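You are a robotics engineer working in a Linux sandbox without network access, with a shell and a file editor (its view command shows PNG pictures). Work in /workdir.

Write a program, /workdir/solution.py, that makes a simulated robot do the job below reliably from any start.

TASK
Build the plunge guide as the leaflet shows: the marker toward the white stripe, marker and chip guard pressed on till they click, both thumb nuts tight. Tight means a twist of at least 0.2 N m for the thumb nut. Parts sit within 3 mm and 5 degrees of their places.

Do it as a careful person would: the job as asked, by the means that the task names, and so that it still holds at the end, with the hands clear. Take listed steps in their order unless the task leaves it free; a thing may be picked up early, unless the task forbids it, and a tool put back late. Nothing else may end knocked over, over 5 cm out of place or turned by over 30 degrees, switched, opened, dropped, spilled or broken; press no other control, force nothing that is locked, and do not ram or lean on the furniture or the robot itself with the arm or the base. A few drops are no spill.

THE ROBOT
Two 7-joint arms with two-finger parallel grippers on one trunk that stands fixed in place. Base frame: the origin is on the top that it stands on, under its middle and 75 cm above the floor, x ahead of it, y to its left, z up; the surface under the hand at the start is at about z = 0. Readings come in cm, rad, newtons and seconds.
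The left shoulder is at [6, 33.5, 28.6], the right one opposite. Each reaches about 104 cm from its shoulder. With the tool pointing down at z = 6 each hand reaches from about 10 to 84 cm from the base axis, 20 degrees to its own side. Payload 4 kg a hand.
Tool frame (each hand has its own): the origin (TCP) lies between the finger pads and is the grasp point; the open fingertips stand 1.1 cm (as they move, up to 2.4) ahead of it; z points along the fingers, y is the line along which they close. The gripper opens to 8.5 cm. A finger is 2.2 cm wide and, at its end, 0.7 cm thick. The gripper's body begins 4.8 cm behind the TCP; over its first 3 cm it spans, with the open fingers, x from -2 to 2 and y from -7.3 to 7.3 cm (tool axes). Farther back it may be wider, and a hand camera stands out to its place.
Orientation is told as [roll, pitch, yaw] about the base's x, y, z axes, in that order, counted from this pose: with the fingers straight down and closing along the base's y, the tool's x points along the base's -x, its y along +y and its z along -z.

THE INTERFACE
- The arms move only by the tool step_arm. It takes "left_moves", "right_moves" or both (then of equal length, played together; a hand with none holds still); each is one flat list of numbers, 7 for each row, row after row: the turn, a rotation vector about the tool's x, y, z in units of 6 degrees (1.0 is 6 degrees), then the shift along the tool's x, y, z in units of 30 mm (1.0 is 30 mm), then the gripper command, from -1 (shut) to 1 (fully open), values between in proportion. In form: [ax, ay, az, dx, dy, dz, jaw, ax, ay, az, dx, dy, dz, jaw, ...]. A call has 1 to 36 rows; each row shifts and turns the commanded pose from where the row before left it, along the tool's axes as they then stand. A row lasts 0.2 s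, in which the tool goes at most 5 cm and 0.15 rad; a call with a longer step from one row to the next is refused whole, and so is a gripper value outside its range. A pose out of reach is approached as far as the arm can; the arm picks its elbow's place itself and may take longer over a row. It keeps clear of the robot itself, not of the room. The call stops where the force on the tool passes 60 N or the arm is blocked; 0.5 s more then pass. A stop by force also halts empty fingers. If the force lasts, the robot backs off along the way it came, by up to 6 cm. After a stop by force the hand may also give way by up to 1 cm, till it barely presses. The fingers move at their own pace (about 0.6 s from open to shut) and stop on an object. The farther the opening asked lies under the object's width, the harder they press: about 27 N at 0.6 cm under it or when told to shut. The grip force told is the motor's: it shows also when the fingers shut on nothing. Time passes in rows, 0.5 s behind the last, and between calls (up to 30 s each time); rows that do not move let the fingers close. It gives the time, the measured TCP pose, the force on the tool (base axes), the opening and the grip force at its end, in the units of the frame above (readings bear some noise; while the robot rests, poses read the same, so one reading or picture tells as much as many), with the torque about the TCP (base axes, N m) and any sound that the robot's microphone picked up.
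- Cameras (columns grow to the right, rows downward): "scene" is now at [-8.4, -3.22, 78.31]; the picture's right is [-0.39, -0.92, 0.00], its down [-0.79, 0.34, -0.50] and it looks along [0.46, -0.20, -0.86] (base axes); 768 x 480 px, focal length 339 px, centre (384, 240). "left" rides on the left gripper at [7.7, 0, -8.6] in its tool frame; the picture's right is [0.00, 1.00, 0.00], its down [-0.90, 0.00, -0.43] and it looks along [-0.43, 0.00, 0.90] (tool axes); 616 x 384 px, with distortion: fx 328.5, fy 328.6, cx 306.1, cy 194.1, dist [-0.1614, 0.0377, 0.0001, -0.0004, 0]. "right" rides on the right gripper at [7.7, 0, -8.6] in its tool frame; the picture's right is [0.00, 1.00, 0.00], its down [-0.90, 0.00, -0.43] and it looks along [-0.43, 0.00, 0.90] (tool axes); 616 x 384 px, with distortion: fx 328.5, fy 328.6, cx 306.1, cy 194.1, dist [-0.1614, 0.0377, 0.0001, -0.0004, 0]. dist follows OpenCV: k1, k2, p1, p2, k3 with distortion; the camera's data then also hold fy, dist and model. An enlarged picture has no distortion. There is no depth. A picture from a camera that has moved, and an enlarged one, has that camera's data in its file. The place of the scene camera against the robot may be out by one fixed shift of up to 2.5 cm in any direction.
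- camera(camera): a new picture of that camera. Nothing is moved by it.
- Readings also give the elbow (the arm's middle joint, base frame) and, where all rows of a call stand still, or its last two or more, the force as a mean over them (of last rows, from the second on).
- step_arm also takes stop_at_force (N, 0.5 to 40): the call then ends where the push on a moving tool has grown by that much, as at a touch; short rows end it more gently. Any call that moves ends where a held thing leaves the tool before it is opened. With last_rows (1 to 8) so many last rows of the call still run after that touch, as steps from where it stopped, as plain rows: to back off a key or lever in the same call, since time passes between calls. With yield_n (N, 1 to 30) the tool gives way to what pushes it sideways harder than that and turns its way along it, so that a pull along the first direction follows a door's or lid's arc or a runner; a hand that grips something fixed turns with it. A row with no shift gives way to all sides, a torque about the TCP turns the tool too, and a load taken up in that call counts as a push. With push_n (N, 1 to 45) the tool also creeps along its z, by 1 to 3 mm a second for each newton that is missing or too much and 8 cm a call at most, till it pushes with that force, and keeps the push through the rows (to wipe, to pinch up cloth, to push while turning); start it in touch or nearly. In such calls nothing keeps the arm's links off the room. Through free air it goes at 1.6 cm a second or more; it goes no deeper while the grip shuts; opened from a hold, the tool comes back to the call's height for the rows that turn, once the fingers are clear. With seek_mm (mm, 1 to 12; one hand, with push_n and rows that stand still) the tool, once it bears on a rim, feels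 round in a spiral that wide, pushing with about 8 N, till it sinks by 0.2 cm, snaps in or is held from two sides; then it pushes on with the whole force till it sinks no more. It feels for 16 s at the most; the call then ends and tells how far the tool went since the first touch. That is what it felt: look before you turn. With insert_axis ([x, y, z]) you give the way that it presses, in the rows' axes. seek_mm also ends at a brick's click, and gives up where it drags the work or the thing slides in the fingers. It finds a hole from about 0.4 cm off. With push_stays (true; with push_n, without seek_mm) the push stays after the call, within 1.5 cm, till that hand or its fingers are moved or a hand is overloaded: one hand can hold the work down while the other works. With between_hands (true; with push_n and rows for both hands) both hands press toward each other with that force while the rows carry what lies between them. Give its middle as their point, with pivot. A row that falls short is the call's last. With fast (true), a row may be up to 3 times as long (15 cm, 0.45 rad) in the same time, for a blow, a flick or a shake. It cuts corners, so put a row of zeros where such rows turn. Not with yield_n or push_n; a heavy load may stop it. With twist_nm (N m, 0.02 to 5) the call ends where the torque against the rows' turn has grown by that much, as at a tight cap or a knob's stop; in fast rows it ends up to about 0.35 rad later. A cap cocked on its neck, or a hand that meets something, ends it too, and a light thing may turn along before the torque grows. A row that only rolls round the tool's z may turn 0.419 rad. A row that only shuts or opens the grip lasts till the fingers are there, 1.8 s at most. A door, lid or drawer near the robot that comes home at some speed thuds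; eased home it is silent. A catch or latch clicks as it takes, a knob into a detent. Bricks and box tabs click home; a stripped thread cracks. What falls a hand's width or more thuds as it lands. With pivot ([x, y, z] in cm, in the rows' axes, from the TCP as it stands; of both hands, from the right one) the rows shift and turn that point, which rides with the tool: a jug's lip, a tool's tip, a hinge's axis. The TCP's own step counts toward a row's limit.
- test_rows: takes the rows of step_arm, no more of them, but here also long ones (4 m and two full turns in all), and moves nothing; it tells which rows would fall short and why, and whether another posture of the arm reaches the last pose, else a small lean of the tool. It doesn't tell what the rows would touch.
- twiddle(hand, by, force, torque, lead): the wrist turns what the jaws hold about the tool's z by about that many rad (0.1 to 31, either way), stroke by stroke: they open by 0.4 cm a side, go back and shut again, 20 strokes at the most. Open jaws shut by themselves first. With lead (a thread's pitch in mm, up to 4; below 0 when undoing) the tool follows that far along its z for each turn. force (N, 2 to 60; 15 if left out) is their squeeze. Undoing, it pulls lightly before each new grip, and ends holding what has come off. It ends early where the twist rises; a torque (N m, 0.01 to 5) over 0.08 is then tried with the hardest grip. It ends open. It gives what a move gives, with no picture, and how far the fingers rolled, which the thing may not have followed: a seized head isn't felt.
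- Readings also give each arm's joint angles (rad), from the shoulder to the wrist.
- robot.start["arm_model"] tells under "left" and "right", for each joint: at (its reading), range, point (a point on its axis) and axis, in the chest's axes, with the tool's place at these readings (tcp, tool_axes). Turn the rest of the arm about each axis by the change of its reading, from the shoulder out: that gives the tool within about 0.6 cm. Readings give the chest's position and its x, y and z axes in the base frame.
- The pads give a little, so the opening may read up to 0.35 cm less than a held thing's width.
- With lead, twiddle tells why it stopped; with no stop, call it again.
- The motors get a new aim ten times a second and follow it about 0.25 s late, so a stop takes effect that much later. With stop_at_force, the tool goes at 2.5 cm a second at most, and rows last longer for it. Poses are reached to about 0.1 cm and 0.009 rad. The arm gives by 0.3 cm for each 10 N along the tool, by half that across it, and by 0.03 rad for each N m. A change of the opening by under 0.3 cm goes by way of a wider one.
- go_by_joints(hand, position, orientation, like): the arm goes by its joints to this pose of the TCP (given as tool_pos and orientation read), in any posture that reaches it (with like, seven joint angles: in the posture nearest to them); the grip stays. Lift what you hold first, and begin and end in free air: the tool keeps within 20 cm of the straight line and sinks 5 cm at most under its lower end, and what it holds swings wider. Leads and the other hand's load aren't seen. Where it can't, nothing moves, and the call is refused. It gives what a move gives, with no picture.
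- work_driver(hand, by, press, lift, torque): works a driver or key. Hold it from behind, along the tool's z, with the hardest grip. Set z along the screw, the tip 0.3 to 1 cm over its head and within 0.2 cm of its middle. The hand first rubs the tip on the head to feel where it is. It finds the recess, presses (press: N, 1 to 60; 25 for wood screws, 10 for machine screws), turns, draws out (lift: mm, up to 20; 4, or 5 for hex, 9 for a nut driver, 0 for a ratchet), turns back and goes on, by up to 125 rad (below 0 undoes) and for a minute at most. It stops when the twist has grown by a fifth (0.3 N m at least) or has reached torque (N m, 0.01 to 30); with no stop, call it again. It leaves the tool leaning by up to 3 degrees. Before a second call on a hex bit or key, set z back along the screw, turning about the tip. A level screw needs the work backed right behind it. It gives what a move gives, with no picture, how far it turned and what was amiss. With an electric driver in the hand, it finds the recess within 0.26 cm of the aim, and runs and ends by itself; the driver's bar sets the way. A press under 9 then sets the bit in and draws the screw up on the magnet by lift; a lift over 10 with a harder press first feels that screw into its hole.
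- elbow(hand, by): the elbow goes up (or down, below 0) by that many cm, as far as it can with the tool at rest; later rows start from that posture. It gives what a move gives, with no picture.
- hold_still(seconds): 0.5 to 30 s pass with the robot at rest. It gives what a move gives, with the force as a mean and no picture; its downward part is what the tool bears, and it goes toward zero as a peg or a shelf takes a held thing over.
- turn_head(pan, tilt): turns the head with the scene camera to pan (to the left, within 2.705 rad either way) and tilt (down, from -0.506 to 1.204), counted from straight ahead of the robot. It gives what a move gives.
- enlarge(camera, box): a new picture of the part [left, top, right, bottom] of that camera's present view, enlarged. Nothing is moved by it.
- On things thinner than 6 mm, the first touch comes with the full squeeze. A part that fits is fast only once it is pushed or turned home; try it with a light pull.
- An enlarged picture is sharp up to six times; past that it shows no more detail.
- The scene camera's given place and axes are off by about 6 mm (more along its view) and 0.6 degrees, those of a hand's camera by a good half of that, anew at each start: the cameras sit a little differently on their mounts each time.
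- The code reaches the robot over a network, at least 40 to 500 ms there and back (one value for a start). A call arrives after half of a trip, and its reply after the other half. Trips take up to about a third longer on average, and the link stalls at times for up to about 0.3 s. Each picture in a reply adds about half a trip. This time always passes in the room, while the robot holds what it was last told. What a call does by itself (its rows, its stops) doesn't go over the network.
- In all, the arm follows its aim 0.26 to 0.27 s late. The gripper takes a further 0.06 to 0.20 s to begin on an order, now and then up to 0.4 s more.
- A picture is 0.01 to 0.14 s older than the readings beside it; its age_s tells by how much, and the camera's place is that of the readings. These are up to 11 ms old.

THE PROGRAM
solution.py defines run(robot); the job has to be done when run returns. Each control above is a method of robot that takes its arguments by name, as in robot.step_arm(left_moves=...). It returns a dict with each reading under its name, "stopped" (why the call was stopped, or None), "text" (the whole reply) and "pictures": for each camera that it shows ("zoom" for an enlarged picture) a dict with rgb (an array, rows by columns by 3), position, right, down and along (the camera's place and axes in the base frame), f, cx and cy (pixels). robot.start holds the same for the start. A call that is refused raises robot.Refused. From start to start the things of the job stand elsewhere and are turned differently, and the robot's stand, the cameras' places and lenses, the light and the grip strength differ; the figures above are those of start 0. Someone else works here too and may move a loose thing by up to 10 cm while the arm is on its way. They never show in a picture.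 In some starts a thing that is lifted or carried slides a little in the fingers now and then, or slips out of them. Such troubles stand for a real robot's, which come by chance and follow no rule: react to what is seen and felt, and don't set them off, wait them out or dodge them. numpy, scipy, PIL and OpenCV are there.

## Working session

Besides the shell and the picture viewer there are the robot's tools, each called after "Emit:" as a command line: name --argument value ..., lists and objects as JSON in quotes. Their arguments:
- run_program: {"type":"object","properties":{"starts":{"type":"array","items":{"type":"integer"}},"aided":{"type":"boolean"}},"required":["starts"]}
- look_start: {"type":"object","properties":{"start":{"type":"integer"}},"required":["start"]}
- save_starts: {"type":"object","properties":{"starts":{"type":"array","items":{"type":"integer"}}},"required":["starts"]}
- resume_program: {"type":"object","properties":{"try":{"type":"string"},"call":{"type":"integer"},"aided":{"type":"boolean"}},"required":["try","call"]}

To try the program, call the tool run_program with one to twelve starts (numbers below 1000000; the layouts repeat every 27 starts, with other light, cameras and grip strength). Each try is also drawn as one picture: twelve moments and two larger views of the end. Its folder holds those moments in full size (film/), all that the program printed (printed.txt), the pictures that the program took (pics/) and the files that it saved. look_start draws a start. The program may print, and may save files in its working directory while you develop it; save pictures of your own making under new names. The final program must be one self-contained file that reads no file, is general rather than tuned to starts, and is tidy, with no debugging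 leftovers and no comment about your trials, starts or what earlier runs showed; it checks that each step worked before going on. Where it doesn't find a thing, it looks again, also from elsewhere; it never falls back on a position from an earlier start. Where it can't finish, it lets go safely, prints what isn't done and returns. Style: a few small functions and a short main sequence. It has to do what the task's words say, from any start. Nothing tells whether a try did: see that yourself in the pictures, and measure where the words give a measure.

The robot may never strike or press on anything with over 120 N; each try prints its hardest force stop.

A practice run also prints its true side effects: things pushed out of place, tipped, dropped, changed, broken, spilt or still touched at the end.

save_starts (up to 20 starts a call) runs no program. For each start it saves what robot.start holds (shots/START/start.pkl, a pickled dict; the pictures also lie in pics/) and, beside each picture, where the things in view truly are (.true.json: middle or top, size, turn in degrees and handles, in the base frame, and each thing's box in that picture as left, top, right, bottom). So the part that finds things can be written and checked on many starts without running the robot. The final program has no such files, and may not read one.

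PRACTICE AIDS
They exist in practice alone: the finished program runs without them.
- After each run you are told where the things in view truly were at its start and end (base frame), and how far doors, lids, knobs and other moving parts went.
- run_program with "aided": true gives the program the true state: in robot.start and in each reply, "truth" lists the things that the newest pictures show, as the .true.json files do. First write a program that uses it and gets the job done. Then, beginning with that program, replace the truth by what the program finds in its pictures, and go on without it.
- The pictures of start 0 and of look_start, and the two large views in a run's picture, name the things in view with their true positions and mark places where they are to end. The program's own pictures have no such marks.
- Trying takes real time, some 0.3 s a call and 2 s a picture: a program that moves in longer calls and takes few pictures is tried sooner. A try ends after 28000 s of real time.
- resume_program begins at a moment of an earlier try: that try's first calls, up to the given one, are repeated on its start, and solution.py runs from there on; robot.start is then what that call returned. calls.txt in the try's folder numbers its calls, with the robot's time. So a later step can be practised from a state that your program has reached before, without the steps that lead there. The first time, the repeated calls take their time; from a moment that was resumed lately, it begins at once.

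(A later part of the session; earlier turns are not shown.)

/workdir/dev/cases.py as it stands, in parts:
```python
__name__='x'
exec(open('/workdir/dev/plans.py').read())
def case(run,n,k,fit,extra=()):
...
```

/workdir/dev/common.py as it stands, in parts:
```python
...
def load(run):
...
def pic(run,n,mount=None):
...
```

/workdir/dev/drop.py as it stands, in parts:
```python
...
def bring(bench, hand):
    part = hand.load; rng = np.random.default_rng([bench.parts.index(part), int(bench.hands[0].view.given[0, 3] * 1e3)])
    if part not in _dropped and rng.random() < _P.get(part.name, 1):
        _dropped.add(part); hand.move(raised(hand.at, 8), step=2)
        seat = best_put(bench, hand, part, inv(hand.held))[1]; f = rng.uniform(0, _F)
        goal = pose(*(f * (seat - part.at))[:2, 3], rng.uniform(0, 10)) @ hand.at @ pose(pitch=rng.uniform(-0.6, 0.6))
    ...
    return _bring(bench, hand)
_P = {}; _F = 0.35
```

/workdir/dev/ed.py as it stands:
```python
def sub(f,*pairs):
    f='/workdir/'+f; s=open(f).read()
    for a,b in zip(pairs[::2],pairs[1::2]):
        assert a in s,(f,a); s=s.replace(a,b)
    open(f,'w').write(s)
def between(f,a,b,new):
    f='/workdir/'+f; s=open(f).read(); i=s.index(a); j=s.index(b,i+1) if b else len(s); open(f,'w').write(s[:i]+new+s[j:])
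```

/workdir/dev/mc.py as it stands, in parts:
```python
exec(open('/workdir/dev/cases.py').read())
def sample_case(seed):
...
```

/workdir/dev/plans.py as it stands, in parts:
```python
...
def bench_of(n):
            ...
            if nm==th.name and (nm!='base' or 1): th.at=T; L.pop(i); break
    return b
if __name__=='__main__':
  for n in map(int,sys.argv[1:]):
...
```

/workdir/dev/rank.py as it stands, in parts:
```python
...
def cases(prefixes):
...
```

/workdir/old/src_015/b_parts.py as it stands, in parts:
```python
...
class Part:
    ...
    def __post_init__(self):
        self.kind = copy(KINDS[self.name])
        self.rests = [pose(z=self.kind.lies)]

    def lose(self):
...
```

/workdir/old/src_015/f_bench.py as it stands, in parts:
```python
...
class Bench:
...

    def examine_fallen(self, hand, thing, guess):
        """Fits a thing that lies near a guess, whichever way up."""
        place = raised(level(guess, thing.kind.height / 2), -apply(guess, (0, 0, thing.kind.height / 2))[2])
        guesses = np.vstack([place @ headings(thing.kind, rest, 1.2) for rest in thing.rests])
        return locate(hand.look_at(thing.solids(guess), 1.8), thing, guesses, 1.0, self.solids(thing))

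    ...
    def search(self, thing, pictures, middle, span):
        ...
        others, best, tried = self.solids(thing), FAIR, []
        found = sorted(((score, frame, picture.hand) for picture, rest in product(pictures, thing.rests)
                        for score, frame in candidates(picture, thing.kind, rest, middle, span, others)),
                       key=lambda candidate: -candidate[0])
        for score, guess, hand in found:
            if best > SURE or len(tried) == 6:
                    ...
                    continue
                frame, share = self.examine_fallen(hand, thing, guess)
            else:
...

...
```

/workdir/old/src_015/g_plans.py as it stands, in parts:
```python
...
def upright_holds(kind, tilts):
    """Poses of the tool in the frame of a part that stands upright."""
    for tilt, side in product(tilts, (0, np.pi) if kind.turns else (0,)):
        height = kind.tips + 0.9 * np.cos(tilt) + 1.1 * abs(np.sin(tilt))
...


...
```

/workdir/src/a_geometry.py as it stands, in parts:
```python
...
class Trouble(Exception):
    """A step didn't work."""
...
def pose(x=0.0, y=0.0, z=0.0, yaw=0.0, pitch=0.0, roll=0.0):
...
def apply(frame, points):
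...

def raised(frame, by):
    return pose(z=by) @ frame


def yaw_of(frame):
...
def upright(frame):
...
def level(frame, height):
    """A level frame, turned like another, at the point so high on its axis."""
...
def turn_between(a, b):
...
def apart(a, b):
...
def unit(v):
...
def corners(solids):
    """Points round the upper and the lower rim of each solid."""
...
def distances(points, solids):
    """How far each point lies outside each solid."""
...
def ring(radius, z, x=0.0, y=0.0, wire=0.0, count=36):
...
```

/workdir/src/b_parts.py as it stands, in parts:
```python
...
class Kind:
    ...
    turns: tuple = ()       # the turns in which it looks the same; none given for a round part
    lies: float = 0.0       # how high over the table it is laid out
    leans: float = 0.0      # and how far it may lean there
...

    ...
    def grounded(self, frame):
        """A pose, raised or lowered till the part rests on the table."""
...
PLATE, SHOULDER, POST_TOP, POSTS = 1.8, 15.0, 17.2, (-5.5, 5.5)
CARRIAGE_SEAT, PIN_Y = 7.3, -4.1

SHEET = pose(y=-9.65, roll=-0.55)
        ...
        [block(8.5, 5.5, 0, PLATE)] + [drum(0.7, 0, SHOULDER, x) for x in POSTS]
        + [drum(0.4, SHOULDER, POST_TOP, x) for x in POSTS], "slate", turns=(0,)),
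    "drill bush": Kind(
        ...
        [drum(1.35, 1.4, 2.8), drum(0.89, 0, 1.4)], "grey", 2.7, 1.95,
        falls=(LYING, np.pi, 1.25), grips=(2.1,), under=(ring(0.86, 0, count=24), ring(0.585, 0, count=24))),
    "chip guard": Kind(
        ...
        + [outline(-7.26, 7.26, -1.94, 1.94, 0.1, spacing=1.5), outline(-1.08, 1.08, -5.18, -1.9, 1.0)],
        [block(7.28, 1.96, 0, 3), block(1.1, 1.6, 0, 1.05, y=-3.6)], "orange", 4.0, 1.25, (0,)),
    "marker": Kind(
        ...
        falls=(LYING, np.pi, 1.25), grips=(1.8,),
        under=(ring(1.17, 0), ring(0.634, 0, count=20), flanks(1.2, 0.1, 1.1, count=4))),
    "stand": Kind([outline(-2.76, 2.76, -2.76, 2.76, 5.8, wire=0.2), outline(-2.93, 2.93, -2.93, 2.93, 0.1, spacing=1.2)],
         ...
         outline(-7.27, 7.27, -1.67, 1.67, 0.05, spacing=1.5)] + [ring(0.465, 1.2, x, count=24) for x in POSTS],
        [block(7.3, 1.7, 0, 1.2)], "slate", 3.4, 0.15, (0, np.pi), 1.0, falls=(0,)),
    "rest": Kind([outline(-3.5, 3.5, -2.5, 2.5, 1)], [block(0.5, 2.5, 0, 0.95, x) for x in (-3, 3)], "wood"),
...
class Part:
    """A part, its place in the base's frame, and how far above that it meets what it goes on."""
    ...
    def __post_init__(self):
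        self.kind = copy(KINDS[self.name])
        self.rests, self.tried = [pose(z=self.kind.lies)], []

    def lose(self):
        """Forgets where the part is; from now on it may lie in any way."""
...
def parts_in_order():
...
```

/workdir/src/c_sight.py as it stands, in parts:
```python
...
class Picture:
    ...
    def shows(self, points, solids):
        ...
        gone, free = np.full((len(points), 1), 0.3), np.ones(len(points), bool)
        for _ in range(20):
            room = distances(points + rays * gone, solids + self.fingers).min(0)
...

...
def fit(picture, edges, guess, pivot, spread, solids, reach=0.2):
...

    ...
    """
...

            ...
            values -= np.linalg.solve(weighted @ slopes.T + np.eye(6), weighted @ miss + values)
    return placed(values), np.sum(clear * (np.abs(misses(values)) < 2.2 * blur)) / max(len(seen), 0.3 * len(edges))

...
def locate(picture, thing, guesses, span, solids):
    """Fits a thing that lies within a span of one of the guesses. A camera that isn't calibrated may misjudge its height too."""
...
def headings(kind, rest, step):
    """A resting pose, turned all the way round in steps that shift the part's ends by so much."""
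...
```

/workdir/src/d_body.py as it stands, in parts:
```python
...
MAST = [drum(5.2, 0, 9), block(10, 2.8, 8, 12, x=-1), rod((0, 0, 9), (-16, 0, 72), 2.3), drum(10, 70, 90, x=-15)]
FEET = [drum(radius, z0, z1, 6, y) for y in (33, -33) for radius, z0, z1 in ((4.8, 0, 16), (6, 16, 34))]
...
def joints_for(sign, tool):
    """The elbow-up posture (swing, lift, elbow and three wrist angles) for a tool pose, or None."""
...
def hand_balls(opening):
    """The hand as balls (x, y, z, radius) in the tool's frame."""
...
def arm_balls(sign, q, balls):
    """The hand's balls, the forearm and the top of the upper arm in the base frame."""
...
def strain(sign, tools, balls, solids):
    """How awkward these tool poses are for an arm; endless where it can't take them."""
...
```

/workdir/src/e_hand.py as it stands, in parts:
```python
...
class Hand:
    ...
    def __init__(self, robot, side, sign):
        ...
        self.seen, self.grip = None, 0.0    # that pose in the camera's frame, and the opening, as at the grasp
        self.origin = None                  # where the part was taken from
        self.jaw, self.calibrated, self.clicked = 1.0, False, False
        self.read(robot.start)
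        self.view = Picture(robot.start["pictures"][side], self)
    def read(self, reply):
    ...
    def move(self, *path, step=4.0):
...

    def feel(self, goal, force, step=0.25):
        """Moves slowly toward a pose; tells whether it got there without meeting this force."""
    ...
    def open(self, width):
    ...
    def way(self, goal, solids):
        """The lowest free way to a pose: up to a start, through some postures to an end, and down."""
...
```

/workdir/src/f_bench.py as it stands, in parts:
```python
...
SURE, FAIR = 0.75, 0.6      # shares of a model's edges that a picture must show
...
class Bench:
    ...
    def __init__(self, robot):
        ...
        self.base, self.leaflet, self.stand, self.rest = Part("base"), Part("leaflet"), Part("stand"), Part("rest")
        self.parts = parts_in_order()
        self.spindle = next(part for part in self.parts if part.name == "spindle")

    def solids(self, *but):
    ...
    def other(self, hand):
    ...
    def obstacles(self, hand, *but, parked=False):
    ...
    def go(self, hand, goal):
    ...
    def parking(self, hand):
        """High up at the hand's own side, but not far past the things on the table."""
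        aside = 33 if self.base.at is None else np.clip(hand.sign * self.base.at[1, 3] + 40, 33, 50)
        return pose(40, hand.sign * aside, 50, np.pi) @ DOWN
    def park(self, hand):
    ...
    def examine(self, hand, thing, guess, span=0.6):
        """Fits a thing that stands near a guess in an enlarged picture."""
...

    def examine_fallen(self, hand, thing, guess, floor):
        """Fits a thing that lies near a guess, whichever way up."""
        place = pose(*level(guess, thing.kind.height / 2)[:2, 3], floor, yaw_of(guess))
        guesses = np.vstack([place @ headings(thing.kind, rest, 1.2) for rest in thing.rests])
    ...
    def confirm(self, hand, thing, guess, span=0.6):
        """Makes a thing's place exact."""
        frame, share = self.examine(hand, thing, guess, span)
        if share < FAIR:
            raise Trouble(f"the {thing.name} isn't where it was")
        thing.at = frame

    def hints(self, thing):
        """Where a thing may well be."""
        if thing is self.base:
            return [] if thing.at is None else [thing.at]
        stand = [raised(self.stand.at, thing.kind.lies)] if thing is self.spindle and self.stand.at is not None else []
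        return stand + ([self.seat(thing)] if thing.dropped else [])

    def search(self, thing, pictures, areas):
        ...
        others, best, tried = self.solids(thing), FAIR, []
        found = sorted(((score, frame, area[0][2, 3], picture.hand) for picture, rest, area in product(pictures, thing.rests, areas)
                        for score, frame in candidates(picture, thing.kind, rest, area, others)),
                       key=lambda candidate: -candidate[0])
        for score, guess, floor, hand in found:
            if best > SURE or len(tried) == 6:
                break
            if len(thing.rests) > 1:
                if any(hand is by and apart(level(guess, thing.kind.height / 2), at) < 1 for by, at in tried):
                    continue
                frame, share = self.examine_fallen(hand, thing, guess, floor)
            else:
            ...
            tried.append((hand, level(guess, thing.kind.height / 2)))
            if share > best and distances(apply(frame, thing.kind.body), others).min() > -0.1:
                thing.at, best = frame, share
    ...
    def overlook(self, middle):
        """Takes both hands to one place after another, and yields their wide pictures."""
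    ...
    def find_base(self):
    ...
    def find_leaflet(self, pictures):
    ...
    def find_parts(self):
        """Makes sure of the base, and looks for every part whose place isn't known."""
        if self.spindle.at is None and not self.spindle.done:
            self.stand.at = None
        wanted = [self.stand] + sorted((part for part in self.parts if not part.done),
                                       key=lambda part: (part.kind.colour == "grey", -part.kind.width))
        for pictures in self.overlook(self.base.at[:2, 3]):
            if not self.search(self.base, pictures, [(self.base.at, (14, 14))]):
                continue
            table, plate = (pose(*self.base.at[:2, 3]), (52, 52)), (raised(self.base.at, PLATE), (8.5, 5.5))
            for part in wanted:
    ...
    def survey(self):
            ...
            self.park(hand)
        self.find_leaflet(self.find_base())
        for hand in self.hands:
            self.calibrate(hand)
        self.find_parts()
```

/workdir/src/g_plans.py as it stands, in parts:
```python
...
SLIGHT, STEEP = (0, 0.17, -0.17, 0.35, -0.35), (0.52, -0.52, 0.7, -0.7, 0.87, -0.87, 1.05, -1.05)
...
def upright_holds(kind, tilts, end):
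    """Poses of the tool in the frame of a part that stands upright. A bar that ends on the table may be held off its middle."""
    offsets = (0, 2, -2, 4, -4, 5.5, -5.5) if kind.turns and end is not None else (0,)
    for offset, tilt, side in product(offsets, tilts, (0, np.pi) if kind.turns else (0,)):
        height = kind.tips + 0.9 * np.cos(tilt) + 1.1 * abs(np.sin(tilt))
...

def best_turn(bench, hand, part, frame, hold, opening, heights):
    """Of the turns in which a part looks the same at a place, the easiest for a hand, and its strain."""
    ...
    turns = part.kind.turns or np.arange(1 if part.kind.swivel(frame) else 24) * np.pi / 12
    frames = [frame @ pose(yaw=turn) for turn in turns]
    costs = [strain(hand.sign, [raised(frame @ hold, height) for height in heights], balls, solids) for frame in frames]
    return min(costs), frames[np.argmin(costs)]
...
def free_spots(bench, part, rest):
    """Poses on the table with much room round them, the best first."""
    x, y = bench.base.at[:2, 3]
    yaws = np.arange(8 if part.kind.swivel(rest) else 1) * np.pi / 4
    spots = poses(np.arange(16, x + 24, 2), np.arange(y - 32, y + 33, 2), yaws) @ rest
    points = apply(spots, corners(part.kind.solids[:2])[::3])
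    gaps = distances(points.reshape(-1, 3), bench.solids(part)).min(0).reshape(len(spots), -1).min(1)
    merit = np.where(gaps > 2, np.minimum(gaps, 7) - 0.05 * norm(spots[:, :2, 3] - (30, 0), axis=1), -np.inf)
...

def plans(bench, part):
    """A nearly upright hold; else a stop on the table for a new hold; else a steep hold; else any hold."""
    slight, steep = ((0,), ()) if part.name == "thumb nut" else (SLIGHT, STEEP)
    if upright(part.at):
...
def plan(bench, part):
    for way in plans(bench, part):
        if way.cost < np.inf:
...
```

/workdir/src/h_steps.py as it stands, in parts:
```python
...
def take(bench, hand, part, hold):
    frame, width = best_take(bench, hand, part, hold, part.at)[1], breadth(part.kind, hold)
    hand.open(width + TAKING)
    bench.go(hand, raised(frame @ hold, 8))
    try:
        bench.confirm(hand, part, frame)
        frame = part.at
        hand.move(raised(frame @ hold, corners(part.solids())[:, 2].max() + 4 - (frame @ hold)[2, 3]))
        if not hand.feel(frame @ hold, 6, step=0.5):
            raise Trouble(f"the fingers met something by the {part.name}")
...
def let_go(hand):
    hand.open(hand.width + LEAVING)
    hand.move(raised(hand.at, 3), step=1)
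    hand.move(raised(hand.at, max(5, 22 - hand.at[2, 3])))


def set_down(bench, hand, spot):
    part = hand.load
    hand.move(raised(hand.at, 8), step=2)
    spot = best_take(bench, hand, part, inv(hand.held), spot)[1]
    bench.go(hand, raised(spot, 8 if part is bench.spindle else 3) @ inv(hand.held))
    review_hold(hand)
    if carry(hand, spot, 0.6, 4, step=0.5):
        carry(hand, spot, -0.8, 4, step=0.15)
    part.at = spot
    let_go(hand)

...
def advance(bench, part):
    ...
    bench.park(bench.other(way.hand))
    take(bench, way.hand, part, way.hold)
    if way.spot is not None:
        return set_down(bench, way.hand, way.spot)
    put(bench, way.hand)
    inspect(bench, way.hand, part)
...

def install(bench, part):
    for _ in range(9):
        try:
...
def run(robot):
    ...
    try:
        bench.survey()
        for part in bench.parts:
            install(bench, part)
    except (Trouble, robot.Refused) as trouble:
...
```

```bash
cd /workdir && cat > /tmp/e.py <<'E'
exec(open('/workdir/dev/ed.py').read())
sub('src/b_parts.py','under=(ring(0.86, 0, count=24), ring(0.585, 0, count=24))','under=(ring(0.8, 0, count=24), ring(0.495, 0, count=24))',
 'under=(ring(1.17, 0), ring(0.634, 0, count=20),','under=(ring(1.11, 0), ring(0.555, 0, count=20),',
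 'self.rests, self.tried = [pose(z=self.kind.lies)], []','''self.rests = [pose(z=self.kind.lies)]
        self.tried, self.mirages = [], []   # the hands that had a go, and the places where it only seemed to be''')
sub('src/c_sight.py','for _ in range(20):','for _ in range(26):','max(len(seen), 0.3 * len(edges))','max(len(seen), min(0.3 * len(edges), 40))')
sub('src/f_bench.py','''    def examine_fallen(self, hand, thing, guess, floor):
        """Fits a thing that lies near a guess, whichever way up."""
''','''    def examine_fallen(self, hand, thing, guess):
        """Fits a thing that lies near a guess, whichever way up."""
        floor = (guess - thing.kind.grounded(guess))[2, 3] // (PLATE - 0.2) * PLATE
''','self.examine_fallen(hand, thing, guess, floor)','self.examine_fallen(hand, thing, guess)',
'((score, frame, area[0][2, 3], picture.hand)','((score, frame, picture.hand)','for score, guess, floor, hand in found','for score, guess, hand in found',
'''            if share > best and distances''','''            share -= 0.12 * sum(apart(frame, mirage) < 1.5 for mirage in thing.mirages)
            if share > best and distances''')
sub('src/f_bench.py','''        floor = (guess - thing.kind.grounded(guess))[2, 3] // (PLATE - 0.2) * PLATE
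''','''        floor = PLATE * ((guess - thing.kind.grounded(guess))[2, 3] > PLATE - 0.3)
''')
sub('src/f_bench.py','''        frame, share = self.examine(hand, thing, guess, span)
        if share < FAIR:
            raise Trouble(f"the {thing.name} isn't where it was")
        thing.at = frame
''','''        frame, share = self.examine(hand, thing, guess, span)
        if share < SURE and len(thing.rests) > 1:
            found, better = self.examine_fallen(hand, thing, guess)
            if better > max(share + 0.05, FAIR):
                thing.at = found
                return False
        if share < FAIR:
            thing.mirages.append(guess)
            raise Trouble(f"the {thing.name} isn't where it was")
        thing.at = frame
        return True
''','"""Makes a thing\'s place exact."""','"""Makes a thing\'s place exact; tells whether it lies the way that was thought."""')
sub('src/h_steps.py','''        bench.confirm(hand, part, frame)
''','''        if not bench.confirm(hand, part, frame):
            return
''','''    take(bench, way.hand, part, way.hold)
''','''    take(bench, way.hand, part, way.hold)
    if not way.hand.load:
        return
''','for _ in range(9):','for _ in range(14):')
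E
python3 /tmp/e.py; ./mk.sh; cat > /tmp/t.py <<'E'
exec(open('/workdir/dev/common.py').read())
run='018_start17'; D=load(run)
for i in (64,67,85,101,113,140,168):
    f=D['fits'][i]; p=pic(run,f['pics'][0],f['mount']); part=Part('drill bush'); part.lose(); g=f['guess']
    place=pose(*level(g,1.4)[:2,3],0,yaw_of(g))
    print(i,[round(locate(p,part,place@headings(part.kind,rest,1.2),1.0,MAST)[1],2) for rest in part.rests])
E
python3 /tmp/t.py
```

```text
1309 lines
64 [np.float64(0.84), np.float64(0.52), np.float64(0.87), np.float64(0.63)]
67 [np.float64(0.63), np.float64(0.51), np.float64(0.96), np.float64(0.51)]
85 [np.float64(0.83), np.float64(0.51), np.float64(0.89), np.float64(0.58)]
101 [np.float64(0.41), np.float64(0.5), np.float64(0.89), np.float64(0.59)]
113 [np.float64(0.78), np.float64(0.54), np.float64(0.91), np.float64(0.58)]
140 [np.float64(0.88), np.float64(0.52), np.float64(0.89), np.float64(0.59)]
168 [np.float64(0.84), np.float64(0.52), np.float64(0.92), np.float64(0.6)]
```

```bash
cd /workdir && cat > /tmp/e.py <<'E'
exec(open('/workdir/dev/ed.py').read())
sub('src/f_bench.py','if share < SURE and len(thing.rests) > 1:','if len(thing.rests) > 1:',
'''        self.parts = parts_in_order()
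''','''        self.parts, self.middle = parts_in_order(), None
''','''33 if self.base.at is None else np.clip(hand.sign * self.base.at[1, 3] + 40, 33, 50)''','''33 if self.middle is None else np.clip(hand.sign * self.middle[1] + 40, 33, 50)''',
'''        """Makes sure of the base, and looks for every part whose place isn't known."""
''','''        """Makes sure of the base, and looks for every part whose place isn't known."""
        if self.base.at is None:
            self.find_base()
''','self.overlook(self.base.at[:2, 3])','self.overlook(self.middle)','(pose(*self.base.at[:2, 3]), (52, 52))','(pose(*self.middle), (52, 52))',
'''        self.find_leaflet(self.find_base())
''','''        self.find_leaflet(self.find_base())
        self.middle = self.base.at[:2, 3]
''')
sub('src/b_parts.py','''    lies: float = 0.0 ''','''    handles: tuple = (0,)   # where along its length it can be held, just to move it on the table
    lies: float = 0.0 ''','''"slate", turns=(0,)),''','''"slate", 1.4, 10.8, (0,), POSTS),''','''"orange", 4.0, 1.25, (0,)),''','''"orange", 4.0, 1.25, (0,), BAR),''',
'''"slate", 3.4, 0.15, (0, np.pi), 1.0,''','''"slate", 3.4, 0.15, (0, np.pi), BAR, 1.0,''','''CARRIAGE_SEAT, PIN_Y = 7.3, -4.1
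''','''CARRIAGE_SEAT, PIN_Y, BAR = 7.3, -4.1, (0, 2, -2, 4, -4, 5.5, -5.5)
''')
sub('src/g_plans.py','''    """Poses of the tool in the frame of a part that stands upright. A bar that ends on the table may be held off its middle."""
    offsets = (0, 2, -2, 4, -4, 5.5, -5.5) if kind.turns and end is not None else (0,)
    for offset, tilt, side in product(offsets, tilts,''','''    """Poses of the tool in the frame of a part that stands upright."""
    for offset, tilt, side in product((0,) if end is None else kind.handles, tilts,''',
'x, y = bench.base.at[:2, 3]','x, y = bench.middle',
'''    points = apply(spots, corners(part.kind.solids[:2])[::3])
''','''    points = apply(spots, np.vstack([corners(part.kind.solids[:2])[::3], part.kind.body[::2]]))
''','''def plans(bench, part):
    """A nearly upright hold; else a stop on the table for a new hold; else a steep hold; else any hold."""
''','''def cramped(base):
    """Whether a post stands too near the robot for a hand to turn a nut on it."""
    return distances(apply(base, np.array([(x, 0, POST_TOP) for x in POSTS])), MAST + FEET).min() < 7


def base_plans(bench, base):
    for spot in free_spots(bench, base, pose()):
        if not cramped(spot):
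            yield proper_plan(bench, base, base.at, SLIGHT, spot)


def plans(bench, part):
    """A nearly upright hold; else a stop on the table for a new hold; else a steep hold; else any hold."""
''','for way in plans(bench, part):','for way in (base_plans if part is bench.base else plans)(bench, part):')
sub('src/h_steps.py','''def install(bench, part):''','''def make_room(bench):
    """Sets the base down in the open if it stands too near the robot."""
    for _ in range(4):
        if not cramped(bench.base.at):
            break
        with suppress(Trouble):
            way = plan(bench, bench.base)
            bench.park(bench.other(way.hand))
            take(bench, way.hand, bench.base, way.hold)
            set_down(bench, way.hand, way.spot)
        release(bench)
        bench.find_parts()


def install(bench, part):''','''        bench.survey()
''','''        bench.survey()
        make_room(bench)
''')
sub('dev/plans.py','''    return b
''','''    b.middle=b.base.at[:2,3]
    if cramped(b.base.at): w=plan(b,b.base); print('base',w.hand.side,w.cost,w.hold[:3,3],np.degrees(np.arccos(-w.hold[2,2])),w.spot[:2,3],np.degrees(yaw_of(w.spot))); b.base.at=w.spot
    return b
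''')
E
python3 /tmp/e.py; ./mk.sh; python3 dev/plans.py 11 21 26
```

```text
1338 lines
base right 6.439413686413954 [-5.5  0.  13.2] 0.0 [30.   8.4] 135.0
11 [30.   8.4] dril:l0(2.4) chip:r0(1.4) spri:NONE spri:r0(1.3) carr:l20@-6>16,-6>l0(0.5) mark:r0(1.3) bear:l0(3.6) spin:r0(0.0) brid:r40@1>16,-6>l0(2.0) thum:l0(2.0) thum:l0(2.0)
21 [24.2 10.6] dril:r0(2.5) chip:r0(1.2) spri:r0(1.3) spri:l0(1.6) carr:r10@-6>16,43>r20(5.1) mark:r0(1.4) bear:r10(5.7) spin:l0(0.0) brid:l0(0.1) thum:l0(2.2) thum:l0(2.0)
26 [23.   7.7] dril:r0(2.5) chip:r0(1.2) spri:r0(1.3) spri:r0(1.3) carr:l0@-4>38,28>r0(0.0) mark:l10(2.9) bear:r20(8.3) spin:l0(0.6) brid:l0(0.1) thum:l0(2.1) thum:l0(2.0)
```

```bash
cd /workdir && cat > /tmp/e.py <<'E'
exec(open('/workdir/dev/ed.py').read())
sub('src/g_plans.py','        if not cramped(spot):','        if not cramped(spot) and norm(turn_between(base.at, spot)) < 0.8:')
E
python3 /tmp/e.py; cat > /tmp/t.py <<'E'
exec(open('/workdir/dev/cases.py').read())
b,p=case(None,11,2,None); print(p.at[:3,3])
for h in upright_holds(p.kind,(0.35,-.35,.52,-.52,.7,-.7,.87,-.87),None):
    best=[]
    for hand in b.hands:
        rs=[]
        for t in np.arange(24)*np.pi/12:
            tool=p.at@pose(yaw=t)@h; q=joints_for(hand.sign,tool)
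            if q is None: continue
            S=b.obstacles(hand,p,parked=True); B=arm_balls(hand.sign,q,hand_balls(3.5)); d=distances(B[:,:3],S)-B[:,3]; i,j=np.unravel_index(d.argmin(),d.shape)
            rs.append((d.min().round(2),round(np.degrees(t)),tuple(S[i][0][:3,3].round()),tuple(apply(inv(tool),B[j,:3]).round(1))))
        best.append(max(rs) if rs else None)
    print(round(np.degrees(np.arccos(-h[2,2]))),str(best).replace('np.float64',''))
E
python3 /tmp/t.py
```

```text
base left 5.5993345308830005 [-5.5 -0.  13.2] 0.0 [30.  12.4] -135.0
[ 9.9 -0.6  0. ]
20 [((0.11), 105, ((-1.0), (0.0), (10.0)), ((0.7), (-2.3), (-0.7))), ((0.11), 105, ((-1.0), (0.0), (10.0)), ((0.7), (-2.4), (-0.7)))]
20 [((0.11), 285, ((-1.0), (0.0), (10.0)), ((-0.7), (2.4), (-0.7))), ((0.11), 285, ((-1.0), (0.0), (10.0)), ((-0.7), (2.4), (-0.7)))]
30 [((0.61), 120, ((-1.0), (0.0), (10.0)), ((0.7), (2.4), (-0.7))), ((0.61), 120, ((-1.0), (0.0), (10.0)), ((0.7), (2.4), (-0.7)))]
30 [((0.61), 300, ((-1.0), (0.0), (10.0)), ((-0.7), (-2.4), (-0.7))), ((0.61), 300, ((-1.0), (0.0), (10.0)), ((-0.7), (-2.4), (-0.7)))]
40 [((0.93), 120, ((-1.0), (0.0), (10.0)), ((0.7), (2.3), (0.3))), None]
40 [((0.93), 300, ((-1.0), (0.0), (10.0)), ((-0.7), (-2.3), (0.3))), ((0.93), 300, ((-1.0), (0.0), (10.0)), ((-0.7), (-2.3), (0.3)))]
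50 [None, None]
50 [((1.1), 300, ((-1.0), (0.0), (10.0)), ((-0.7), (-2.3), (0.3))), ((1.1), 300, ((-1.0), (0.0), (10.0)), ((-0.7), (-2.3), (0.3)))]
```

```bash
cd /workdir && cat > /tmp/e.py <<'E'
exec(open('/workdir/dev/ed.py').read())
sub('src/a_geometry.py','''def raised(frame, by):
    return pose(z=by) @ frame
''','''def raised(frame, by, slant=(0, 0)):
    return pose(slant[0] * by, slant[1] * by, by) @ frame
''')
sub('src/g_plans.py','''def best_turn(bench, hand, part, frame, hold, opening, heights):''','''def slant_at(part, frame):
    """How a part is to drift as it is lifted, to get out from under the bracket of the mast."""
    overhead = corners(part.solids(frame)) * (1, 1, 0) + (0, 0, 10)
    return 0.7 * unit(frame[:2, 3]) * (distances(overhead, MAST).min() < 1.5)


def best_turn(bench, hand, part, frame, hold, opening, heights):''',
'''    frames = [frame @ pose(yaw=turn) for turn in turns]
    costs = [strain(hand.sign, [raised(frame @ hold, height) for''','''    frames, slant = [frame @ pose(yaw=turn) for turn in turns], slant_at(part, frame)
    costs = [strain(hand.sign, [raised(frame @ hold, height, slant) for''')
sub('src/e_hand.py','''        self.origin = None                  # where the part was taken from
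''','''        self.origin = None                  # where the part was taken from
        self.slant = (0, 0)                 # how the hand has to drift as it rises from where it is
''','''    def feel(self,''','''    def rise(self):
        slant, self.slant = self.slant, (0, 0)
        self.move(raised(self.at, 8, slant), step=1.6)

    def feel(self,''')
sub('src/h_steps.py','''    hand.open(width + TAKING)
    bench.go(hand, raised(frame @ hold, 8))
''','''    slant = slant_at(part, frame)
    hand.open(width + TAKING)
    bench.go(hand, raised(frame @ hold, 8, slant))
''','''        frame = part.at
        hand.move(raised(frame @ hold, corners(part.solids())[:, 2].max() + 4 - (frame @ hold)[2, 3]))
''','''        frame, hand.slant = part.at, slant
        hand.move(raised(frame @ hold, corners(part.solids())[:, 2].max() + 4 - (frame @ hold)[2, 3], slant))
''','''    hand.move(raised(hand.at, 3), step=1)
    hand.move(raised(hand.at, max(5, 22 - hand.at[2, 3])))
''','''    hand.rise()
    if hand.at[2, 3] < 21:
        hand.move(raised(hand.at, 22 - hand.at[2, 3]))
''','''    hand.move(raised(hand.at, 8), step=2)
''','''    hand.rise()
''','''    bench.go(hand, raised(spot, 8 if part is bench.spindle else 3) @ inv(hand.held))
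''','''    bench.go(hand, raised(spot, 8, slant_at(part, spot)) @ inv(hand.held))
''','''    part.at = spot
''','''    part.at, hand.slant = spot, slant_at(part, spot)
''')
sub('dev/drop.py','hand.move(raised(hand.at, 8), step=2)','hand.rise()','rng.uniform(0, _F)','rng.uniform(*_F)','_F = 0.35','_F = (0.3, 1.0)','_P.get(part.name, 1)','_P.get(part.name, 0.3)','_P = {}','_P = {"thumb nut": 0.5, "marker": 0.5, "spindle": 0.4, "bridge": 0.3, "carriage": 0.15, "drill bush": 0.2, "chip guard": 0.2, "spring": 0.12}')
E
python3 /tmp/e.py; ./mk.sh wrap quick; (python3 dev/plans.py 11 21 26 0 1 2 3 4 5 6 7 8 9 > /tmp/1 2>&1 & python3 dev/plans.py 10 12 13 14 15 16 17 18 19 20 22 23 24 25 > /tmp/2 2>&1; wait); cat /tmp/1 /tmp/2 | sed 's/dril/d/;s/chip/g/;s/spri/s/g;s/carr/c/;s/mark/m/;s/bear/b/;s/spin/sp/;s/brid/br/;s/thum/n/g'
```

```text
1432 lines
base left 5.5993345308830005 [-5.5 -0.  13.2] 0.0 [30.  12.4] -135.0
11 [30.  12.4] d:l0(2.6) g:r0(1.4) s:l20(6.2) s:r0(1.3) c:l20@-6>16,-6>l0(0.6) m:r0(1.4) b:l0(3.6) sp:r0(0.0) br:r40@1>16,2>r0(2.0) n:l0(2.0) n:l0(2.1)
21 [24.2 10.6] d:r0(2.5) g:r0(1.2) s:r0(1.3) s:l0(1.6) c:r10@-6>16,43>r20(5.1) m:r0(1.4) b:r10(5.7) sp:l0(0.0) br:l0(0.1) n:l0(2.2) n:l0(2.0)
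26 [23.   7.7] d:r0(2.5) g:r0(1.2) s:r0(1.3) s:r0(1.3) c:l0@-4>38,28>r0(0.0) m:l10(2.9) b:r20(8.3) sp:l0(0.6) br:l0(0.1) n:l0(2.1) n:l0(2.0)
0 [27.4 -0.9] d:r0(2.4) g:r0(1.2) s:l0(1.3) s:r0(1.3) c:l0(0.0) m:l20(4.0) b:r0(2.7) sp:l0(0.0) br:l0(0.4) n:l0(2.0) n:l0(2.0)
1 [21.8  0.5] d:r0(2.4) g:r0(1.2) s:r0(1.3) s:r0(1.3) c:l0(0.0) m:l30@-1>36,10>l0(0.6) b:r10(5.8) sp:l0(0.7) br:l10(1.7) n:l0(2.0) n:l0(2.0)
2 [23.5 -1.7] d:r0(2.4) g:r0(1.2) s:r0(1.3) s:r0(1.3) c:l0(0.0) m:l0(0.6) b:r20(7.8) sp:l0(0.4) br:l10(1.7) n:l0(2.0) n:l0(2.0)
3 [23.4  8.2] d:r0(2.4) g:r0(1.2) s:r0(1.3) s:r0(1.3) c:l0(0.2) m:l20(4.8) b:r20(7.6) sp:l0(0.0) br:l0(1.4) n:r0(2.0) n:r0(2.0)
4 [20.9 19.7] d:r20@-1>26,-0>r0(2.4) g:l10@-0>26,-0>r0(1.2) s:r0(1.3) s:r10(2.6) c:r0(0.0) m:l10(5.2) b:l30@-1>22,-0>r0(2.5) sp:l0(0.7) br:l0(0.8) n:r0(2.0) n:r0(2.0)
5 [26.5 18.1] d:r10@-0>42,-14>r0(2.4) g:l10@-0>44,-14>r0(1.3) s:r0(1.3) s:r10(2.6) c:r0(0.1) m:r0(0.7) b:l10(6.6) sp:l0(0.3) br:l0(0.4) n:r0(2.0) n:r0(2.0)
6 [26.  19.8] d:r10@-0>16,-6>r0(2.9) g:l10@-0>48,-10>r0(1.3) s:r10(2.6) s:r10(2.6) c:r0(0.0) m:l10(4.2) b:l20(8.2) sp:l0(0.4) br:r0(0.4) n:r0(4.4) n:r0(2.0)
7 [ 23.1 -10.8] d:l0(3.7) g:l0(1.7) s:r0(1.3) s:l0(1.7) c:l10(1.8) m:r0(1.7) b:r0(2.8) sp:l0(0.0) br:r0(0.3) n:l0(2.0) n:l0(2.0)
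8 [25.6  2.3] d:r0(2.4) g:r0(1.2) s:r0(1.3) s:r0(1.3) c:l0(0.0) m:l0(0.9) b:r10(5.8) sp:l0(0.4) br:r0(0.7) n:l0(2.0) n:l0(2.1)
9 [20.  19.5] d:r10@-0>42,-0>r0(2.4) g:r10@0>42,-6>r0(1.2) s:r0(1.4) s:r10(2.6) c:l20(5.9) m:r0(1.3) b:l10(6.9) sp:l0(0.8) br:l0(0.8) n:r0(2.3) n:r0(2.0)
10 [24.5  7.8] d:r0(2.4) g:r0(1.2) s:r0(1.3) s:r0(1.4) c:l0(0.1) m:l10(2.7) b:r10(5.8) sp:l0(0.5) br:r0(0.3) n:r0(2.0) n:l0(2.0)
12 [25.1  3.2] d:r0(2.4) g:r0(1.2) s:r0(1.3) s:r0(1.3) c:l0(0.0) m:l10(2.5) b:r0(2.5) sp:l0(0.0) br:l0(0.2) n:l0(2.0) n:l0(2.0)
13 [24.2 10.8] d:r0(2.4) g:r0(1.8) s:r0(1.3) s:r20(4.0) c:l0(0.3) m:l0(1.5) b:r20(7.6) sp:l0(0.7) br:l0(0.2) n:r0(2.5) n:l0(2.0)
14 [20.8  4.8] d:r0(2.4) g:r10@-0>40,25>r0(1.2) s:r0(1.3) s:r0(1.3) c:l0(0.1) m:l10(2.4) b:r20(7.8) sp:l0(0.6) br:l0(0.1) n:l0(2.1) n:l0(2.0)
15 [25.3 10.6] d:r0(2.4) g:r0(1.2) s:r0(1.3) s:r0(1.3) c:l10(2.8) m:l0(2.2) b:r10(6.0) sp:l0(0.0) br:l0(0.1) n:l0(4.3) n:l0(2.0)
16 [21.9  8.7] d:r0(2.8) g:r10@-0>42,-21>r0(1.2) s:r0(1.3) s:r0(1.3) c:l0(0.3) m:l0(0.9) b:? sp:l0(0.7) br:l0(0.1) n:r0(2.0) n:l0(2.0)
17 [26.7 18.1] d:r10@-0>24,0>r0(2.4) g:r20@-0>24,-2>r0(1.2) s:r0(1.3) s:r10(2.6) c:r20(7.0) m:l0(1.4) b:? sp:l0(0.3) br:l0(0.4) n:r0(2.0) n:r0(2.0)
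18 [23.   9.4] d:r0(2.4) g:r10@-0>22,29>r0(1.2) s:r0(1.3) s:r0(1.3) c:l0(0.3) m:l10(5.0) b:l10(6.5) sp:l0(0.2) br:r0(0.8) n:r0(2.0) n:l0(2.0)
19 [21.2 19.4] d:r10@-0>36,19>r0(2.4) g:r20@0>36,21>r0(1.2) s:r0(1.3) s:l0(2.0) c:r0(0.0) m:r20(4.7) b:? sp:l0(0.7) br:r0(0.5) n:r0(2.2) n:r0(2.0)
20 [ 26.9 -10.1] d:l0(2.9) g:r0(1.5) s:r0(1.3) s:r0(1.6) c:l0(0.3) m:r0(1.5) b:r0(2.6) sp:l0(0.5) br:l10(1.7) n:l0(2.0) n:r0(2.4)
22 [19.8 19. ] d:r20@-1>36,7>r0(2.4) g:r10@0>36,7>r0(1.2) s:r0(1.3) s:l0(2.6) c:r0(0.1) m:r10(4.4) b:? sp:l0(0.9) br:r0(0.7) n:r0(2.0) n:r0(2.0)
23 [26.9 19. ] d:r20@-1>48,-1>r0(2.7) g:r10@0>50,-3>r0(1.3) s:r0(1.3) s:l0(2.2) c:r0(0.1) m:l0(1.5) b:? sp:l0(0.5) br:r0(0.1) n:r0(2.0) n:l0(2.0)
24 [24.3 10.4] d:r0(2.4) g:r10@-0>42,-18>r0(1.2) s:r0(1.3) s:r0(1.3) c:l0(0.3) m:l20(5.3) b:? sp:l0(0.4) br:r0(0.9) n:r0(2.0) n:l0(2.0)
25 [22.8 19.5] d:r0(2.4) g:r10@0>36,-4>r0(1.2) s:r0(1.6) s:r10(2.6) c:r0(0.0) m:l10(4.4) b:? sp:l0(0.6) br:l0(0.7) n:r0(2.0) n:r0(2.0)
```

Emit:
run_program --starts '[11,21,26,8]' --aided true

```text
start 11: the program ran to its end; ended at 1108 s after 630 calls; force stops 1, the hardest at 60 N; side effects: none; picture: runs/020_start11/film.png
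truly, at the start (base frame, cm): plunge guide base middle [7.4, -17.6, 8.6], turned -94.0 degrees; drill bush middle [-3.8, -15.3, 1.4], turned -118.0 degrees; green spring middle [9.9, -0.6, 2.8], turned -115.0 degrees; green spring middle [19.5, 1.6, 2.8], turned -60.0 degrees; guide carriage middle [-5.3, -35.5, 1.5], turned -85.0 degrees; flanged bearing middle [-5.2, 9.2, 1.2], turned -65.0 degrees; drill spindle middle [13.2, 17.9, 7.8], turned -105.0 degrees; guide bridge middle [5.4, -50.9, 1.6], turned 0.0 degrees; chip guard middle [10.6, 7.6, 1.7], turned -55.0 degrees; tracking marker middle [0.7, -58.9, 1.7], turned -101.0 degrees; thumb nut middle [17.3, -19.6, 0.9], turned -106.0 degrees; thumb nut middle [22.5, -27.4, 0.9], turned -79.0 degrees; leaflet middle [37.9, -29.9, 13.3], turned -87.0 degrees
truly, at the end (base frame, cm): plunge guide base middle [34.0, 16.5, 8.6], turned -136.0 degrees; green spring middle [30.0, 12.7, 4.6], turned -145.0 degrees; guide carriage middle [32.9, 17.6, 8.8], turned -136.0 degrees; flanged bearing middle [34.0, 16.5, 10.3], turned 132.0 degrees; drill spindle middle [34.0, 16.5, 9.7], turned 133.0 degrees; guide bridge middle [34.0, 16.5, 15.6], turned 44.0 degrees; chip guard middle [34.0, 16.5, 3.5], turned 24.0 degrees; tracking marker middle [31.3, 19.4, 10.2], turned 152.0 degrees; thumb nut middle [38.0, 20.3, 17.7], turned 95.0 degrees; thumb nut middle [30.0, 12.7, 17.7], turned 91.0 degrees
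trouble: the right arm stopped (right hand): the arm was blocked; the commanded pose is now the measured one
trouble: the carriage isn't where it was
trouble: the left arm stopped (left hand): the arm was blocked (upper arm on something outside); the commanded pose is now the measured one
trouble: the left arm stopped (left hand): the arm was blocked (forearm on something outside); the commanded pose is now the measured one
trouble: the right arm stopped (right hand): the force on the tool passed its limit at 60 N (the readings are from after the stop); the commanded pose is now the measured one
trouble: the base isn't where it was
trouble: the left arm stopped in row 2 (left hand): the arm was blocked (upper arm on something outside); the commanded pose is now the measured one
trouble: the left arm stopped in row 2 (left hand): the arm was blocked (upper arm on something outside); the commanded pose is now the measured one

start 21: the program ran to its end; ended at 658 s after 402 calls; force stops 0; side effects: none; picture: runs/020_start21/film.png
truly, at the start (base frame, cm): plunge guide base middle [24.2, 10.6, 8.6], turned -86.0 degrees; drill bush middle [13.7, 21.1, 1.4], turned -56.0 degrees; green spring middle [14.6, 16.0, 2.8], turned -69.0 degrees; green spring middle [36.8, 30.5, 2.8], turned -56.0 degrees; guide carriage middle [11.5, -0.1, 1.5], turned -79.0 degrees; flanged bearing middle [30.4, 35.6, 1.2], turned -57.0 degrees; drill spindle middle [40.0, 37.8, 7.8], turned -103.0 degrees; guide bridge middle [13.1, -19.5, 1.6], turned -32.0 degrees; chip guard middle [25.4, 27.6, 1.7], turned -67.0 degrees; tracking marker middle [30.0, -23.3, 1.7], turned -87.0 degrees; thumb nut middle [22.3, -9.1, 0.9], turned -113.0 degrees; thumb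 nut middle [29.2, -12.3, 0.9], turned -61.0 degrees; leaflet middle [49.4, 0.0, 13.3], turned -107.0 degrees; spindle stand middle [40.0, 37.7, 3.0], turned -103.0 degrees
truly, at the end (base frame, cm): plunge guide base middle [24.1, 10.7, 8.6], turned -85.0 degrees; drill bush middle [24.1, 10.7, 1.8], turned 36.0 degrees; green spring middle [24.6, 5.2, 4.6], turned -76.0 degrees; green spring middle [23.6, 16.2, 4.6], turned -120.0 degrees; guide carriage middle [11.5, -0.1, 1.5], turned -80.0 degrees; flanged bearing middle [30.4, 35.6, 1.2], turned -57.0 degrees; drill spindle middle [40.0, 37.8, 7.8], turned -103.0 degrees; guide bridge middle [13.1, -19.5, 1.6], turned -32.0 degrees; chip guard middle [24.1, 10.7, 3.5], turned -92.0 degrees; tracking marker middle [30.0, -23.3, 1.7], turned -87.0 degrees; thumb nut middle [22.3, -9.1, 0.9], turned -113.0 degrees; thumb nut middle [29.2, -12.3, 0.9], turned -61.0 degrees
trouble: the fingers met something by the carriage
trouble: the fingers met something by the carriage
trouble: the fingers met something by the carriage
trouble: the fingers met something by the carriage
trouble: the fingers met something by the carriage
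trouble: the fingers met something by the carriage
trouble: the fingers met something by the carriage
trouble: the fingers met something by the carriage
trouble: the fingers met something by the carriage
trouble: the fingers met something by the carriage
trouble: the fingers met something by the carriage
trouble: the fingers met something by the carriage
trouble: the fingers met something by the carriage
trouble: the fingers met something by the carriage
the carriage can't be fitted; not done: carriage, marker, bearing, spindle, bridge, thumb nut, thumb nut

start 26: the program ran to its end; ended at 771 s after 406 calls; force stops 0; side effects: none; picture: runs/020_start26/film.png
truly, at the start (base frame, cm): plunge guide base middle [23.0, 7.7, 8.6], turned -95.0 degrees; drill bush middle [12.5, 21.7, 1.4], turned -65.0 degrees; green spring middle [28.9, 23.5, 2.8], turned -65.0 degrees; green spring middle [26.7, 31.2, 2.8], turned -49.0 degrees; guide carriage middle [10.7, 1.8, 1.5], turned -89.0 degrees; flanged bearing middle [14.2, 34.8, 1.2], turned -71.0 degrees; drill spindle middle [27.3, 40.0, 7.8], turned -65.0 degrees; guide bridge middle [14.6, -17.3, 1.6], turned 33.0 degrees; chip guard middle [20.8, 24.5, 1.7], turned -62.0 degrees; tracking marker middle [15.5, -26.0, 1.7], turned -93.0 degrees; thumb nut middle [24.5, -8.6, 0.9], turned -93.0 degrees; thumb nut middle [29.9, -10.4, 0.9], turned -115.0 degrees; spindle stand middle [27.3, 40.0, 3.0], turned -65.0 degrees; leaflet middle [50.3, 0.6, 13.3], turned -106.0 degrees
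truly, at the end (base frame, cm): plunge guide base middle [23.0, 7.7, 8.6], turned -95.0 degrees; drill bush middle [22.9, 7.6, 1.8], turned -10.0 degrees; green spring middle [22.4, 2.2, 4.6], turned -47.0 degrees; green spring middle [23.4, 13.2, 4.6], turned -23.0 degrees; guide carriage middle [21.4, 7.8, 8.8], turned -95.0 degrees; flanged bearing middle [22.9, 7.6, 10.3], turned 13.0 degrees; drill spindle middle [23.0, 7.6, 9.7], turned -140.0 degrees; guide bridge middle [23.0, 7.7, 15.6], turned 85.0 degrees; chip guard middle [23.0, 7.7, 3.5], turned -97.0 degrees; tracking marker middle [19.0, 8.0, 10.2], turned 97.0 degrees; thumb nut middle [22.5, 2.2, 17.7], turned -91.0 degrees; thumb nut middle [23.4, 13.1, 17.7], turned -110.0 degrees
trouble: the fingers met something by the carriage
trouble: the fingers met something by the carriage
trouble: the fingers met something by the carriage

start 8: the program ran to its end; ended at 555 s after 331 calls; force stops 0; side effects: none; picture: runs/020_start8/film.png
truly, at the start (base frame, cm): plunge guide base middle [25.6, 2.3, 8.6], turned -88.0 degrees; drill bush middle [22.0, 15.4, 1.4], turned -61.0 degrees; green spring middle [16.6, 19.6, 2.8], turned -56.0 degrees; green spring middle [29.8, 23.7, 2.8], turned 12.0 degrees; guide carriage middle [22.0, -16.4, 1.5], turned -88.0 degrees; flanged bearing middle [17.3, 36.6, 1.2], turned -101.0 degrees; drill spindle middle [32.0, 33.3, 7.8], turned -57.0 degrees; guide bridge middle [33.6, -31.6, 1.6], turned 1.0 degrees; chip guard middle [8.5, 14.9, 1.7], turned -58.0 degrees; tracking marker middle [30.6, -25.2, 1.7], turned -61.0 degrees; thumb nut middle [29.8, -12.0, 0.9], turned -72.0 degrees; thumb nut middle [35.5, -13.5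, 0.9], turned -119.0 degrees; spindle stand middle [32.0, 33.2, 3.0], turned -57.0 degrees; leaflet middle [49.0, 1.9, 13.3], turned -91.0 degrees; bridge rest middle [33.6, -31.6, 0.5], turned -1.0 degrees
truly, at the end (base frame, cm): plunge guide base middle [25.7, 2.3, 8.6], turned -88.0 degrees; drill bush middle [25.7, 2.3, 1.8], turned -88.0 degrees; green spring middle [25.4, 7.7, 4.6], turned -81.0 degrees; green spring middle [25.8, -3.3, 4.6], turned 36.0 degrees; guide carriage middle [24.1, 2.2, 8.8], turned -88.0 degrees; flanged bearing middle [25.7, 2.3, 10.3], turned -21.0 degrees; drill spindle middle [25.7, 2.2, 9.7], turned -118.0 degrees; guide bridge middle [25.7, 2.2, 15.6], turned 92.0 degrees; chip guard middle [25.7, 2.3, 3.5], turned -100.0 degrees; tracking marker middle [21.7, 2.1, 10.2], turned -179.0 degrees; thumb nut middle [25.5, 7.8, 17.7], turned -62.0 degrees; thumb nut middle [25.8, -3.2, 17.7], turned -3.0 degrees
```

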